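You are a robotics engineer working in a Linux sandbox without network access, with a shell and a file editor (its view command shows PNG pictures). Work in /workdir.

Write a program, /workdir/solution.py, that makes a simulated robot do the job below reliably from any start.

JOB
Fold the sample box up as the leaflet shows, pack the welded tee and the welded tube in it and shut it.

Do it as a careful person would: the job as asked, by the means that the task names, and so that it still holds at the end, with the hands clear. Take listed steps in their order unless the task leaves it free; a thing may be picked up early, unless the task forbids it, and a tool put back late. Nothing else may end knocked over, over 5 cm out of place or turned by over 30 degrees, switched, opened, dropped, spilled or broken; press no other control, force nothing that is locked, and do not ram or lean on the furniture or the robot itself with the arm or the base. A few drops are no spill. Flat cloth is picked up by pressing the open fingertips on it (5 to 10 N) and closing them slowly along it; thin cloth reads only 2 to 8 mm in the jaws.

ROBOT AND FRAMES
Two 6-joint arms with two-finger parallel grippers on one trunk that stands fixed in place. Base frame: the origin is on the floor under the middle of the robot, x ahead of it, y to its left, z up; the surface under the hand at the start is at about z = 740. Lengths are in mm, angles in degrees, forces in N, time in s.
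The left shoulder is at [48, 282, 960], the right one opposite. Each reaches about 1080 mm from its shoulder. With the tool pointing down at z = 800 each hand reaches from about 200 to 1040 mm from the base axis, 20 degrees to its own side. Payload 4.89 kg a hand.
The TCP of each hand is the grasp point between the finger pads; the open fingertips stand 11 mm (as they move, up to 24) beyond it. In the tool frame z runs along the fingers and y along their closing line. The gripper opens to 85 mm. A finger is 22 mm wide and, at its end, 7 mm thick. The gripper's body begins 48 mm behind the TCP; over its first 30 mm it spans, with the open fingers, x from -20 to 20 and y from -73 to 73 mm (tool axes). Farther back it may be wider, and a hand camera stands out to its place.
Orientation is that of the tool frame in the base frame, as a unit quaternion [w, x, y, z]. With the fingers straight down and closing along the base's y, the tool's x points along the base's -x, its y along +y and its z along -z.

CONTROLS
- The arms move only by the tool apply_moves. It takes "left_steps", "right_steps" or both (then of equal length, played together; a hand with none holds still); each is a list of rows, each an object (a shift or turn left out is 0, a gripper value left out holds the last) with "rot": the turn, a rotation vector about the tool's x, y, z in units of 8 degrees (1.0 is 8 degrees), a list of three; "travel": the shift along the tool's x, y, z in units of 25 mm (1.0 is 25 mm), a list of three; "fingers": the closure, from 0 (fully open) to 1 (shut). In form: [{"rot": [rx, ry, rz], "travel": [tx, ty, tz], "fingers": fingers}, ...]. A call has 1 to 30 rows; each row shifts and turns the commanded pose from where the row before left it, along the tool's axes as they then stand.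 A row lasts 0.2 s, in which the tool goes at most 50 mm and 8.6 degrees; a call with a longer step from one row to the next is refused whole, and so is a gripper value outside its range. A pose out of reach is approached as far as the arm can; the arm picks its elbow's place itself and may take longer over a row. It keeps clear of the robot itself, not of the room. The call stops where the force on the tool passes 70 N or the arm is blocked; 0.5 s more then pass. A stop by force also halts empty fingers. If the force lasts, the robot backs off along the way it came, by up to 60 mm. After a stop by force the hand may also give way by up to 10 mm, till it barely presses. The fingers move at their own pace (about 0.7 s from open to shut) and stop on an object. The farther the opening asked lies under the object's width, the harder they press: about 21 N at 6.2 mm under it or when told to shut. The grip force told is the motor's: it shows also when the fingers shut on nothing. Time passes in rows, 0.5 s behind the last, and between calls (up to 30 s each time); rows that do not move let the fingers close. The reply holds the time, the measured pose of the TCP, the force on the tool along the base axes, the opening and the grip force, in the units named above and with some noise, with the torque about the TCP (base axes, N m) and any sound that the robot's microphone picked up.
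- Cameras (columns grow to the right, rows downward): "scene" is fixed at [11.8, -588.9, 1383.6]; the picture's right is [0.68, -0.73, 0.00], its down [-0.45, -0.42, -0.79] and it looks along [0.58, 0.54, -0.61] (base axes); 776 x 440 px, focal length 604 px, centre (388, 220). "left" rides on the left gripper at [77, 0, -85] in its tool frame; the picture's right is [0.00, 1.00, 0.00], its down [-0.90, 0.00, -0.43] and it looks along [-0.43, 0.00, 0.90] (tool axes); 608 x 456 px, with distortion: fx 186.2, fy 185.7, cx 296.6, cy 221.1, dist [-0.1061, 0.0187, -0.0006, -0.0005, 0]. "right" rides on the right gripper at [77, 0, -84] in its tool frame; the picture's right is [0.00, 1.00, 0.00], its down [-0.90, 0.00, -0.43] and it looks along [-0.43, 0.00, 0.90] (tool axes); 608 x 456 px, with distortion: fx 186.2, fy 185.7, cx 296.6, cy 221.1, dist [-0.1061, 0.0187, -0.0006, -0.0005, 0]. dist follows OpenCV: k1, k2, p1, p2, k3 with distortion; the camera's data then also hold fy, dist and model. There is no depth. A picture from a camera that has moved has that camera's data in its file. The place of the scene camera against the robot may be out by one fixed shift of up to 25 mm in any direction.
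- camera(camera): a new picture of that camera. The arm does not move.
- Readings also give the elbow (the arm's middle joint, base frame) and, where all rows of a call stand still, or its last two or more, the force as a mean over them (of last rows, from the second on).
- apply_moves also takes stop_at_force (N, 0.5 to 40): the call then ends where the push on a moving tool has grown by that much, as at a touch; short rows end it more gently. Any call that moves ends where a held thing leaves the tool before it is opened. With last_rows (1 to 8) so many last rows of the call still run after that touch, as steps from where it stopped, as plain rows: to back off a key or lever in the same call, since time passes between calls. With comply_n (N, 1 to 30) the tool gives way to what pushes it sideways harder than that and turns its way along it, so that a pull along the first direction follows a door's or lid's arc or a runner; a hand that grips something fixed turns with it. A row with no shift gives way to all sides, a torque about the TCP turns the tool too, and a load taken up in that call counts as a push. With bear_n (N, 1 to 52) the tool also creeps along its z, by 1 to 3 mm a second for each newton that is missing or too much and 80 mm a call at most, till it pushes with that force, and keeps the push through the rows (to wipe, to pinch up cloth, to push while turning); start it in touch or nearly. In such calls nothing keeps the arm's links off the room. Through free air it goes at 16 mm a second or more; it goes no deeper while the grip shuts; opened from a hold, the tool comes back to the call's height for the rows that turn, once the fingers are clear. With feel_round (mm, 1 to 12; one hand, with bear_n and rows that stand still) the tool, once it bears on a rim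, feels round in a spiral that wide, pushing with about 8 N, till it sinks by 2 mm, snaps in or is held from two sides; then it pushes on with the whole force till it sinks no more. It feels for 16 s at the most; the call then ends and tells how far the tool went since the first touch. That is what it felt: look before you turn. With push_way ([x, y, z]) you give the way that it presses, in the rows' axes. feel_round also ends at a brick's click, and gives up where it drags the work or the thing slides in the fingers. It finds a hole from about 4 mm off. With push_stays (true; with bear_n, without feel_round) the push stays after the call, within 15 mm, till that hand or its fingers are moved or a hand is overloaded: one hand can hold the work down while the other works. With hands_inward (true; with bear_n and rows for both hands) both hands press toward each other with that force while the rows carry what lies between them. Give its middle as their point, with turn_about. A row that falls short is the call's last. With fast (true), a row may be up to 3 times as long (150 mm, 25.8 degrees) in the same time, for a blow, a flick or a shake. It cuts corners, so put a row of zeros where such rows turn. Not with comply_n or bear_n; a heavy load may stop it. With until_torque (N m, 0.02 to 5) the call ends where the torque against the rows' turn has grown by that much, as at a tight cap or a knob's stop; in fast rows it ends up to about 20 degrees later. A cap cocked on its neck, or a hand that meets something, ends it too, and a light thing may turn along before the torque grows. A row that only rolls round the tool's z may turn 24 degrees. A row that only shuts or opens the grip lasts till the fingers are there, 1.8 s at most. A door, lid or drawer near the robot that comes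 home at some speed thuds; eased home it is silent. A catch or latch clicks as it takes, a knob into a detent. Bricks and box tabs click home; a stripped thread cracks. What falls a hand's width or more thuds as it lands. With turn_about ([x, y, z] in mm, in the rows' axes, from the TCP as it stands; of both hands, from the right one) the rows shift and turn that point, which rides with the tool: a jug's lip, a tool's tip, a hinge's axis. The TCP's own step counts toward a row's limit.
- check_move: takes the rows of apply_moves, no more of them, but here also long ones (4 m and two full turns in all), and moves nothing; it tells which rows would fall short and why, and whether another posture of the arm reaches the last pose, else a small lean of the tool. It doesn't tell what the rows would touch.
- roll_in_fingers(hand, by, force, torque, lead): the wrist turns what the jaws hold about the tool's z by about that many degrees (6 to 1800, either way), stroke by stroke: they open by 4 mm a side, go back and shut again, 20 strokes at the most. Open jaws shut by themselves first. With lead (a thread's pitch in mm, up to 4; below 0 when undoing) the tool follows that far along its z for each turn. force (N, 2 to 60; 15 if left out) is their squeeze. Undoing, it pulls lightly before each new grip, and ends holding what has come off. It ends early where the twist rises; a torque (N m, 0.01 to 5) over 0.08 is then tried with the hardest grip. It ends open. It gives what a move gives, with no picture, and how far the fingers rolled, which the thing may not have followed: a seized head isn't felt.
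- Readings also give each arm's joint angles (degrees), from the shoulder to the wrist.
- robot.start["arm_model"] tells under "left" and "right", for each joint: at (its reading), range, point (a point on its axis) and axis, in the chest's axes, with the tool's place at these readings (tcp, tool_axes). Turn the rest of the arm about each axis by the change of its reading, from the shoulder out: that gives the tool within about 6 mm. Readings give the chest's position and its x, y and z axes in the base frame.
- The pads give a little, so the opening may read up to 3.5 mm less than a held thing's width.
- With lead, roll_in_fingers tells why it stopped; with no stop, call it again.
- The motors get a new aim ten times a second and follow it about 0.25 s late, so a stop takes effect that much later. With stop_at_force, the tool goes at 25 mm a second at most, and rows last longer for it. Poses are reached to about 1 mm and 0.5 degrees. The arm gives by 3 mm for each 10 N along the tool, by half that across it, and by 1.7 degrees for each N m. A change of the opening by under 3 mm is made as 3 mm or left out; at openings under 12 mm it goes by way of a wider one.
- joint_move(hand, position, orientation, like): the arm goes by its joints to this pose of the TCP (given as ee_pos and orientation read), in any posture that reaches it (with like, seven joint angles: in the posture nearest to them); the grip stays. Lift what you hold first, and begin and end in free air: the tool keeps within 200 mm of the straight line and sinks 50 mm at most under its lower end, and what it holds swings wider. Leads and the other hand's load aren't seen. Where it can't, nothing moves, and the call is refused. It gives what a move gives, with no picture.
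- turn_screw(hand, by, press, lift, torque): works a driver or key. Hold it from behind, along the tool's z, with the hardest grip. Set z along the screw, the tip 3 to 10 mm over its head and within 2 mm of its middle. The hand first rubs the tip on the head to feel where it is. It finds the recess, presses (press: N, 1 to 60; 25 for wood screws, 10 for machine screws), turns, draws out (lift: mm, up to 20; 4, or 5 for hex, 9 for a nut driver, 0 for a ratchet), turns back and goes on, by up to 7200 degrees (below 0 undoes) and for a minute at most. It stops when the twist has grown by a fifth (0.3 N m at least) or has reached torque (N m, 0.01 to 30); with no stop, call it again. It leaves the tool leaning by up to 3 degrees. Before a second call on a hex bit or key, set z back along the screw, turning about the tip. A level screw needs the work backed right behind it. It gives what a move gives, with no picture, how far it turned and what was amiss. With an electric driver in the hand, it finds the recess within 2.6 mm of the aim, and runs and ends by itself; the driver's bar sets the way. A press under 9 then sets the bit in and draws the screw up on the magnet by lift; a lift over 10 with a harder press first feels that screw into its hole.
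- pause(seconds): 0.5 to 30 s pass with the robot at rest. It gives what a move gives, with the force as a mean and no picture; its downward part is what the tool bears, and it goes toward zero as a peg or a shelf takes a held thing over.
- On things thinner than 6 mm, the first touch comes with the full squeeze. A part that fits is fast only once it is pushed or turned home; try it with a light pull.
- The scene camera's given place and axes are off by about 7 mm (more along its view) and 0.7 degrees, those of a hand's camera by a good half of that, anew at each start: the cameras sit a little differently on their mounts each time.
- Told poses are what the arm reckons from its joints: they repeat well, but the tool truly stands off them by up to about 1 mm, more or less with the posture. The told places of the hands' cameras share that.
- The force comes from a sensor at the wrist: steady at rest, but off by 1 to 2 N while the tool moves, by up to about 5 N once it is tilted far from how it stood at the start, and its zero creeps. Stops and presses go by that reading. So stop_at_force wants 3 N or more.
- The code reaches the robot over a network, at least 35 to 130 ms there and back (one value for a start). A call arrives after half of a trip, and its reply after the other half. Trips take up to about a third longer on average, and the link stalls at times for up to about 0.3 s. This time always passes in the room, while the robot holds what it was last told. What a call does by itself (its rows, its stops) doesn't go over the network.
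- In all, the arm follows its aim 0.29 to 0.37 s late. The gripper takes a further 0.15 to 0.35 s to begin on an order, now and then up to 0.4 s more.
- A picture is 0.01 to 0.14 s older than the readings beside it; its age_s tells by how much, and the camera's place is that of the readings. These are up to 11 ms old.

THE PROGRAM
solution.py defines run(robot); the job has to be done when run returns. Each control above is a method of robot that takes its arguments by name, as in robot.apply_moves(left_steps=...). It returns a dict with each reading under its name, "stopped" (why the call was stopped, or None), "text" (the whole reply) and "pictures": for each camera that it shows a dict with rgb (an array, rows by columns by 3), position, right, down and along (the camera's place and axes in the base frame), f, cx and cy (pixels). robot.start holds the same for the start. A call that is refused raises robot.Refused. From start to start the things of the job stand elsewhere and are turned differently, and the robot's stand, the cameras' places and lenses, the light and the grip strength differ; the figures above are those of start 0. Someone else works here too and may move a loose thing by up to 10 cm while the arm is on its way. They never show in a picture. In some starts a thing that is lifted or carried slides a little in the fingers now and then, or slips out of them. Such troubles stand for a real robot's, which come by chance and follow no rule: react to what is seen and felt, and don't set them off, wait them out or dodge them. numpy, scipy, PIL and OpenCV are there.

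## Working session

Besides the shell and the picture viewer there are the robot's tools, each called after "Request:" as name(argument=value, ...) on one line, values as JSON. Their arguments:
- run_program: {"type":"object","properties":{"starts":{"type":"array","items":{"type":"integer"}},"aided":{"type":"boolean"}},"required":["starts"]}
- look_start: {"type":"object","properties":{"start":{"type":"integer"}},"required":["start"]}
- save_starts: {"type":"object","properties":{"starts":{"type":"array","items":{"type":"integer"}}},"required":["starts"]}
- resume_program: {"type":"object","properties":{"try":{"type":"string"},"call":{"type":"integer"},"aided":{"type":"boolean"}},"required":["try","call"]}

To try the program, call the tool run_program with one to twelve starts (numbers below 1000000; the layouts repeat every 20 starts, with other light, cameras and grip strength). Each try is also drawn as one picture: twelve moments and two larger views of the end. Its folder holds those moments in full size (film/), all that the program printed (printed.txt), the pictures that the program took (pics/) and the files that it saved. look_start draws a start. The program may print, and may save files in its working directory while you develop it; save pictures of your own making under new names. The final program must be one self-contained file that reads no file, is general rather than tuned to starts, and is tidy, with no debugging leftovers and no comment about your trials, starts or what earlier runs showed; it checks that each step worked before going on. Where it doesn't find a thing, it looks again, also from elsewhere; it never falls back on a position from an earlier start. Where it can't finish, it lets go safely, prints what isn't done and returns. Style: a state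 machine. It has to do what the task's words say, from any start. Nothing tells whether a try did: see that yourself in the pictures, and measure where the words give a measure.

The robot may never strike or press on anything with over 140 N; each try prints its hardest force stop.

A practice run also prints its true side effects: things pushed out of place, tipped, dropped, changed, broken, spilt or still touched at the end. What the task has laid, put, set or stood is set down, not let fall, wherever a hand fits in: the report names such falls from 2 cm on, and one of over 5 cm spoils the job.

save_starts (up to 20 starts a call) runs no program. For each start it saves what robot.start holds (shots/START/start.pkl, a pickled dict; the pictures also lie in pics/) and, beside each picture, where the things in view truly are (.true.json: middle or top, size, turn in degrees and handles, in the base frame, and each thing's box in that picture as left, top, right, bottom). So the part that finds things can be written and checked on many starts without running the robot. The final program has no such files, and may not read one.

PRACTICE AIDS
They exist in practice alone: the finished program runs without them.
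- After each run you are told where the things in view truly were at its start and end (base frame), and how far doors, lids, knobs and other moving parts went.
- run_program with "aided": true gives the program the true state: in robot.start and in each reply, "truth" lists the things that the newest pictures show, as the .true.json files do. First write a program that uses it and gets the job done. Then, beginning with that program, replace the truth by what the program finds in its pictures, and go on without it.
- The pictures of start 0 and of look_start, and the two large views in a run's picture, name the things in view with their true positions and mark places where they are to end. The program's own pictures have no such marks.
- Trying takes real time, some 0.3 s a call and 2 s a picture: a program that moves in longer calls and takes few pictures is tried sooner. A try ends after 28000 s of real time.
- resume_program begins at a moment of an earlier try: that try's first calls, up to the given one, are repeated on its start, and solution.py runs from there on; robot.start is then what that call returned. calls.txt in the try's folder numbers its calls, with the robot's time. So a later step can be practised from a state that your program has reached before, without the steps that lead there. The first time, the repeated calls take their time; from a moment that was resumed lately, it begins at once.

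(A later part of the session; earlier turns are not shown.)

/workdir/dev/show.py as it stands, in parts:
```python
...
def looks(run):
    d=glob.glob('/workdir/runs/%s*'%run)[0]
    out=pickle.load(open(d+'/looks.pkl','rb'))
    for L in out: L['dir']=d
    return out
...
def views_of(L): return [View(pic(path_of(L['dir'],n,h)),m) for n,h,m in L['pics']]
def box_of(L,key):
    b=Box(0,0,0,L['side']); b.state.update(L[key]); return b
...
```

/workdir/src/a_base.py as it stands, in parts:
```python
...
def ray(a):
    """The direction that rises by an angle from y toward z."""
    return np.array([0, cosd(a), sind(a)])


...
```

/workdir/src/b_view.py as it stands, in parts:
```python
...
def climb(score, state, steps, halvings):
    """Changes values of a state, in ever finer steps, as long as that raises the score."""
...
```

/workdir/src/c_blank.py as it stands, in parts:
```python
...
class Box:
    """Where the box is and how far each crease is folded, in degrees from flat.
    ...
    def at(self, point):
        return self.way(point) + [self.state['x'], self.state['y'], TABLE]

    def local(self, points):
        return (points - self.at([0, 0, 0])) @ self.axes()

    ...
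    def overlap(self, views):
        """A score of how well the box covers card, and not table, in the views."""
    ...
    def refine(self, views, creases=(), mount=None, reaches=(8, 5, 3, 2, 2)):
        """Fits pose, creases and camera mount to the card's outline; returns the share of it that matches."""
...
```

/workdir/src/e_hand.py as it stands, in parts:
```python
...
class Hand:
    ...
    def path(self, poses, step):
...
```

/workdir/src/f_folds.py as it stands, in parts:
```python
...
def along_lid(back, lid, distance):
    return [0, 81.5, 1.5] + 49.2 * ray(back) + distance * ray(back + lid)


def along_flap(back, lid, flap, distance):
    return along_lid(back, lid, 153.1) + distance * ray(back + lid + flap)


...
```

```bash
cd /workdir; cat > dev/v2.py <<'E'
import sys; sys.path.insert(0,'/workdir/dev')
from show import *
def lid_err(b,T):
    t=Box(0,0,0,b.lid_side); t.state.update(T); s=b.state
    e=t.local(b.at(along_lid(s['back'],s['lid'],108)))-along_lid(T['back'],T['lid'],108)
    f=t.local(b.at(along_flap(s['back'],s['lid'],s['flap'],30)))-along_flap(T['back'],T['lid'],T['flap'],30)
    a=T['back']+T['lid']
    return 'x%+.1f up%+.1f n%+.1f flap%.1f'%(e[0],e@ray(a),e@ray(a+90),np.linalg.norm(f))
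rng=np.random.default_rng(0)
for run in ('045','046_start14','046_start2','046_start4'):
    for L in looks(run):
        T=L['truth']
        if T['back']>20:
            v=views_of(L); b=box_of(L,'truth')
            for k in ('x','y'): b.state[k]+=rng.uniform(-3,3)
            b.state.update(front=89.5,top=88,inner=91.5); b.state['side+']=b.state['side-']=89.5
            free=['back','lid','flap']+[w for w in ('wing+','wing-') if 20<T[w]<90]
            for k in free: b.state[k]+=rng.uniform(-8,8)
            t0=time.time()
            climb(b.overlap(v),b.state,dict.fromkeys(free,8),2)
            q=b.refine(v,free); s=b.state
            print(run[4:],L['pics'][0][0],'F' if (L['pics'][0][1][0]=='right')==(L['side']>0) else 'B','q%.2f'%q,' '.join('%s%+.1f'%(k,s[k]-T[k]) for k in ['x','y','yaw']+free),'|',lid_err(b,T),'%.1fs'%(time.time()-t0))
E
python3 dev/v2.py
```

```text
 283 B q0.94 x-0.9 y+1.2 yaw-0.4 back+1.3 lid-1.3 flap-1.8 | x-0.1 up+0.8 n-0.2 flap1.4 0.1s
 293 B q0.85 x+0.7 y+11.8 yaw-0.2 back+11.9 lid-12.4 flap-4.7 wing-+0.0 | x+1.5 up+6.5 n-3.7 flap9.6 0.1s
 306 B q0.92 x-2.1 y-4.8 yaw-0.2 back-4.6 lid+4.7 flap+1.2 | x-1.8 up-3.2 n+1.8 flap4.5 0.1s
 317 B q0.93 x-1.7 y-4.9 yaw-0.1 back-4.7 lid+4.9 flap+1.3 wing+-9.6 | x-1.7 up-3.2 n+1.9 flap4.6 0.1s
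 330 B q0.89 x-2.4 y+0.4 yaw-0.4 back+0.9 lid-0.4 flap-3.7 | x-1.4 up+0.5 n+1.2 flap1.4 0.1s
 340 B q0.90 x-2.0 y+0.5 yaw-0.3 back+0.8 lid-0.6 flap-2.6 | x-1.2 up+0.6 n+0.5 flap1.9 0.1s
 345 F q0.79 x-1.1 y-0.4 yaw-0.5 back+5.9 lid-8.0 flap-0.2 | x+0.2 up+2.5 n+0.9 flap3.7 0.1s
 358 F q0.82 x-1.3 y-0.5 yaw-0.5 back+1.2 lid-0.8 flap-2.9 | x+0.1 up+0.4 n+2.2 flap2.2 0.1s
 370 F q0.78 x-1.2 y-0.3 yaw-0.5 back+2.4 lid-2.5 flap-4.4 | x+0.1 up+1.1 n+1.8 flap2.8 0.1s
 371 B q0.91 x-1.8 y+1.2 yaw-0.3 back+1.1 lid-0.6 flap-7.6 | x-1.1 up+0.9 n+0.6 flap4.1 0.1s
 394 F q0.81 x-1.4 y-0.6 yaw-0.2 back+1.0 lid+2.8 flap-0.8 | x-1.5 up+1.1 n+7.0 flap10.2 0.1s
start14 286 B q0.79 x-1.5 y-14.4 yaw+1.0 back+13.5 lid-14.2 flap-3.8 | x-0.0 up+7.0 n-5.6 flap11.2 0.1s
start14 297 B q0.68 x-1.6 y-5.4 yaw+0.6 back+4.3 lid-4.7 flap-0.8 wing-+2.7 | x-0.5 up+2.6 n-2.9 flap4.7 0.1s
start14 310 B q0.73 x-2.2 y-0.6 yaw+0.6 back-0.7 lid-0.2 flap+5.2 | x-0.7 up-0.3 n-2.7 flap1.4 0.1s
start14 320 B q0.74 x-3.0 y-0.6 yaw+0.6 back-0.4 lid+0.5 flap-0.9 wing+-19.0 | x-1.5 up-0.1 n-0.6 flap1.7 0.1s
start14 333 B q0.71 x-1.9 y-0.8 yaw-0.1 back+0.3 lid+0.1 flap-3.0 | x-2.3 up+0.3 n+0.1 flap2.6 0.1s
start14 343 B q0.79 x-1.7 y-1.2 yaw-0.3 back-0.4 lid+0.9 flap-1.0 | x-2.6 up+0.2 n-0.5 flap2.6 0.1s
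start14 348 F q0.85 x+0.7 y-0.3 yaw+0.2 back+0.2 lid+0.6 flap+5.8 | x+1.1 up+0.2 n+1.3 flap4.8 0.1s
start14 361 F q0.88 x+0.6 y-0.6 yaw+0.2 back+1.1 lid-0.3 flap+6.2 | x+1.2 up+0.7 n+1.6 flap4.9 0.1s
start14 373 F q0.85 x+0.9 y-0.8 yaw+0.3 back+0.8 lid-0.2 flap+6.8 | x+1.5 up+0.6 n+0.9 flap4.6 0.1s
start14 374 B q0.88 x-2.4 y-0.9 yaw+0.2 back-0.4 lid+0.7 flap+1.7 | x-1.9 up+0.1 n-0.4 flap2.1 0.1s
start2 255 B q0.93 x-0.6 y+3.0 yaw-0.6 back+1.8 lid-1.8 flap-1.9 | x+0.8 up+1.1 n-1.9 flap3.3 0.1s
start2 265 B q0.88 x-1.0 y+2.7 yaw-0.4 back+1.5 lid-1.3 flap-3.1 wing-+0.0 | x+0.1 up+1.1 n-1.4 flap3.1 0.1s
start2 278 B q0.90 x-0.2 y+1.7 yaw-0.5 back+0.7 lid-1.0 flap+0.4 | x+1.2 up+0.7 n-1.9 flap2.5 0.1s
start2 288 B q0.93 x-1.4 y+1.7 yaw-0.4 back+0.2 lid-0.1 flap-1.6 wing++24.6 | x-0.1 up+0.6 n-1.3 flap2.1 0.1s
start2 300 B q0.94 x-0.2 y+1.5 yaw-0.3 back-0.1 lid-0.1 flap+0.6 | x+0.7 up+0.5 n-1.8 flap2.0 0.1s
start2 310 B q0.95 x-0.9 y+1.9 yaw-0.3 back-3.6 lid+4.5 flap+1.2 | x+0.0 up-0.9 n-2.7 flap2.3 0.1s
start2 315 F q0.85 x+0.1 y+0.6 yaw-0.2 back+3.4 lid-4.3 flap+6.6 | x+0.8 up+1.7 n+0.2 flap1.6 0.1s
start2 328 F q0.87 x-0.2 y+0.9 yaw-0.1 back-0.2 lid+1.4 flap-7.8 | x+0.2 up+0.3 n+1.3 flap3.0 0.1s
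start2 341 F q0.84 x+0.3 y+0.6 yaw-0.2 back+4.2 lid-6.1 flap+3.2 | x+1.0 up+2.0 n-0.9 flap2.6 0.1s
start2 342 B q0.95 x-0.6 y+2.2 yaw-0.3 back-2.8 lid+3.6 flap+1.7 | x+0.3 up-0.4 n-2.5 flap1.8 0.2s
start4 284 B q0.83 x-0.9 y+0.4 yaw-0.1 back+0.5 lid-0.7 flap-0.7 | x-0.8 up+0.3 n-0.4 flap1.3 0.1s
start4 294 B q0.81 x-0.5 y+0.7 yaw+0.1 back+0.8 lid-0.8 flap-1.5 wing-+0.1 | x-0.8 up+0.5 n-0.2 flap1.4 0.1s
start4 306 B q0.81 x-0.3 y+1.3 yaw-0.2 back+0.9 lid-1.3 flap+0.5 | x+0.3 up+0.8 n-1.4 flap1.9 0.1s
start4 317 B q0.88 x-0.6 y+0.5 yaw+0.0 back-0.0 lid+0.1 flap-1.8 wing++2.9 | x-0.7 up+0.1 n-0.5 flap1.5 0.1s
start4 329 B q0.87 x-0.6 y+0.8 yaw+0.1 back+0.3 lid-0.1 flap+10.4 | x-0.8 up+0.5 n-0.2 flap5.5 0.1s
start4 340 B q0.81 x-0.4 y+0.8 yaw+0.1 back+2.4 lid-3.0 flap-7.3 | x-0.7 up+1.1 n+0.1 flap5.3 0.2s
start4 345 F q0.76 x-0.2 y-1.3 yaw-0.1 back+4.9 lid-6.3 flap+4.4 | x+0.1 up+0.5 n+2.5 flap2.3 0.1s
start4 358 F q0.82 x-0.4 y-1.0 yaw-0.1 back+5.4 lid-7.2 flap+2.8 | x-0.0 up+0.8 n+1.9 flap0.8 0.1s
start4 370 F q0.82 x-0.3 y-1.1 yaw-0.1 back+5.6 lid-7.3 flap-6.8 | x+0.1 up+0.8 n+2.2 flap4.7 0.1s
start4 371 B q0.88 x-0.1 y+0.7 yaw+0.1 back+2.6 lid-3.2 flap+0.3 | x-0.4 up+1.1 n+0.4 flap1.3 0.1s
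start4 393 F q0.85 x+0.4 y-1.0 yaw-0.0 back+0.8 lid+5.5 flap-0.4 | x+0.5 up+1.0 n+11.7 flap16.9 0.1s
```

```bash
cd /workdir; rm -f tmp/m.png; python3 dev/show.py 046_start14 297 320 t
```

```text
(no output)
```

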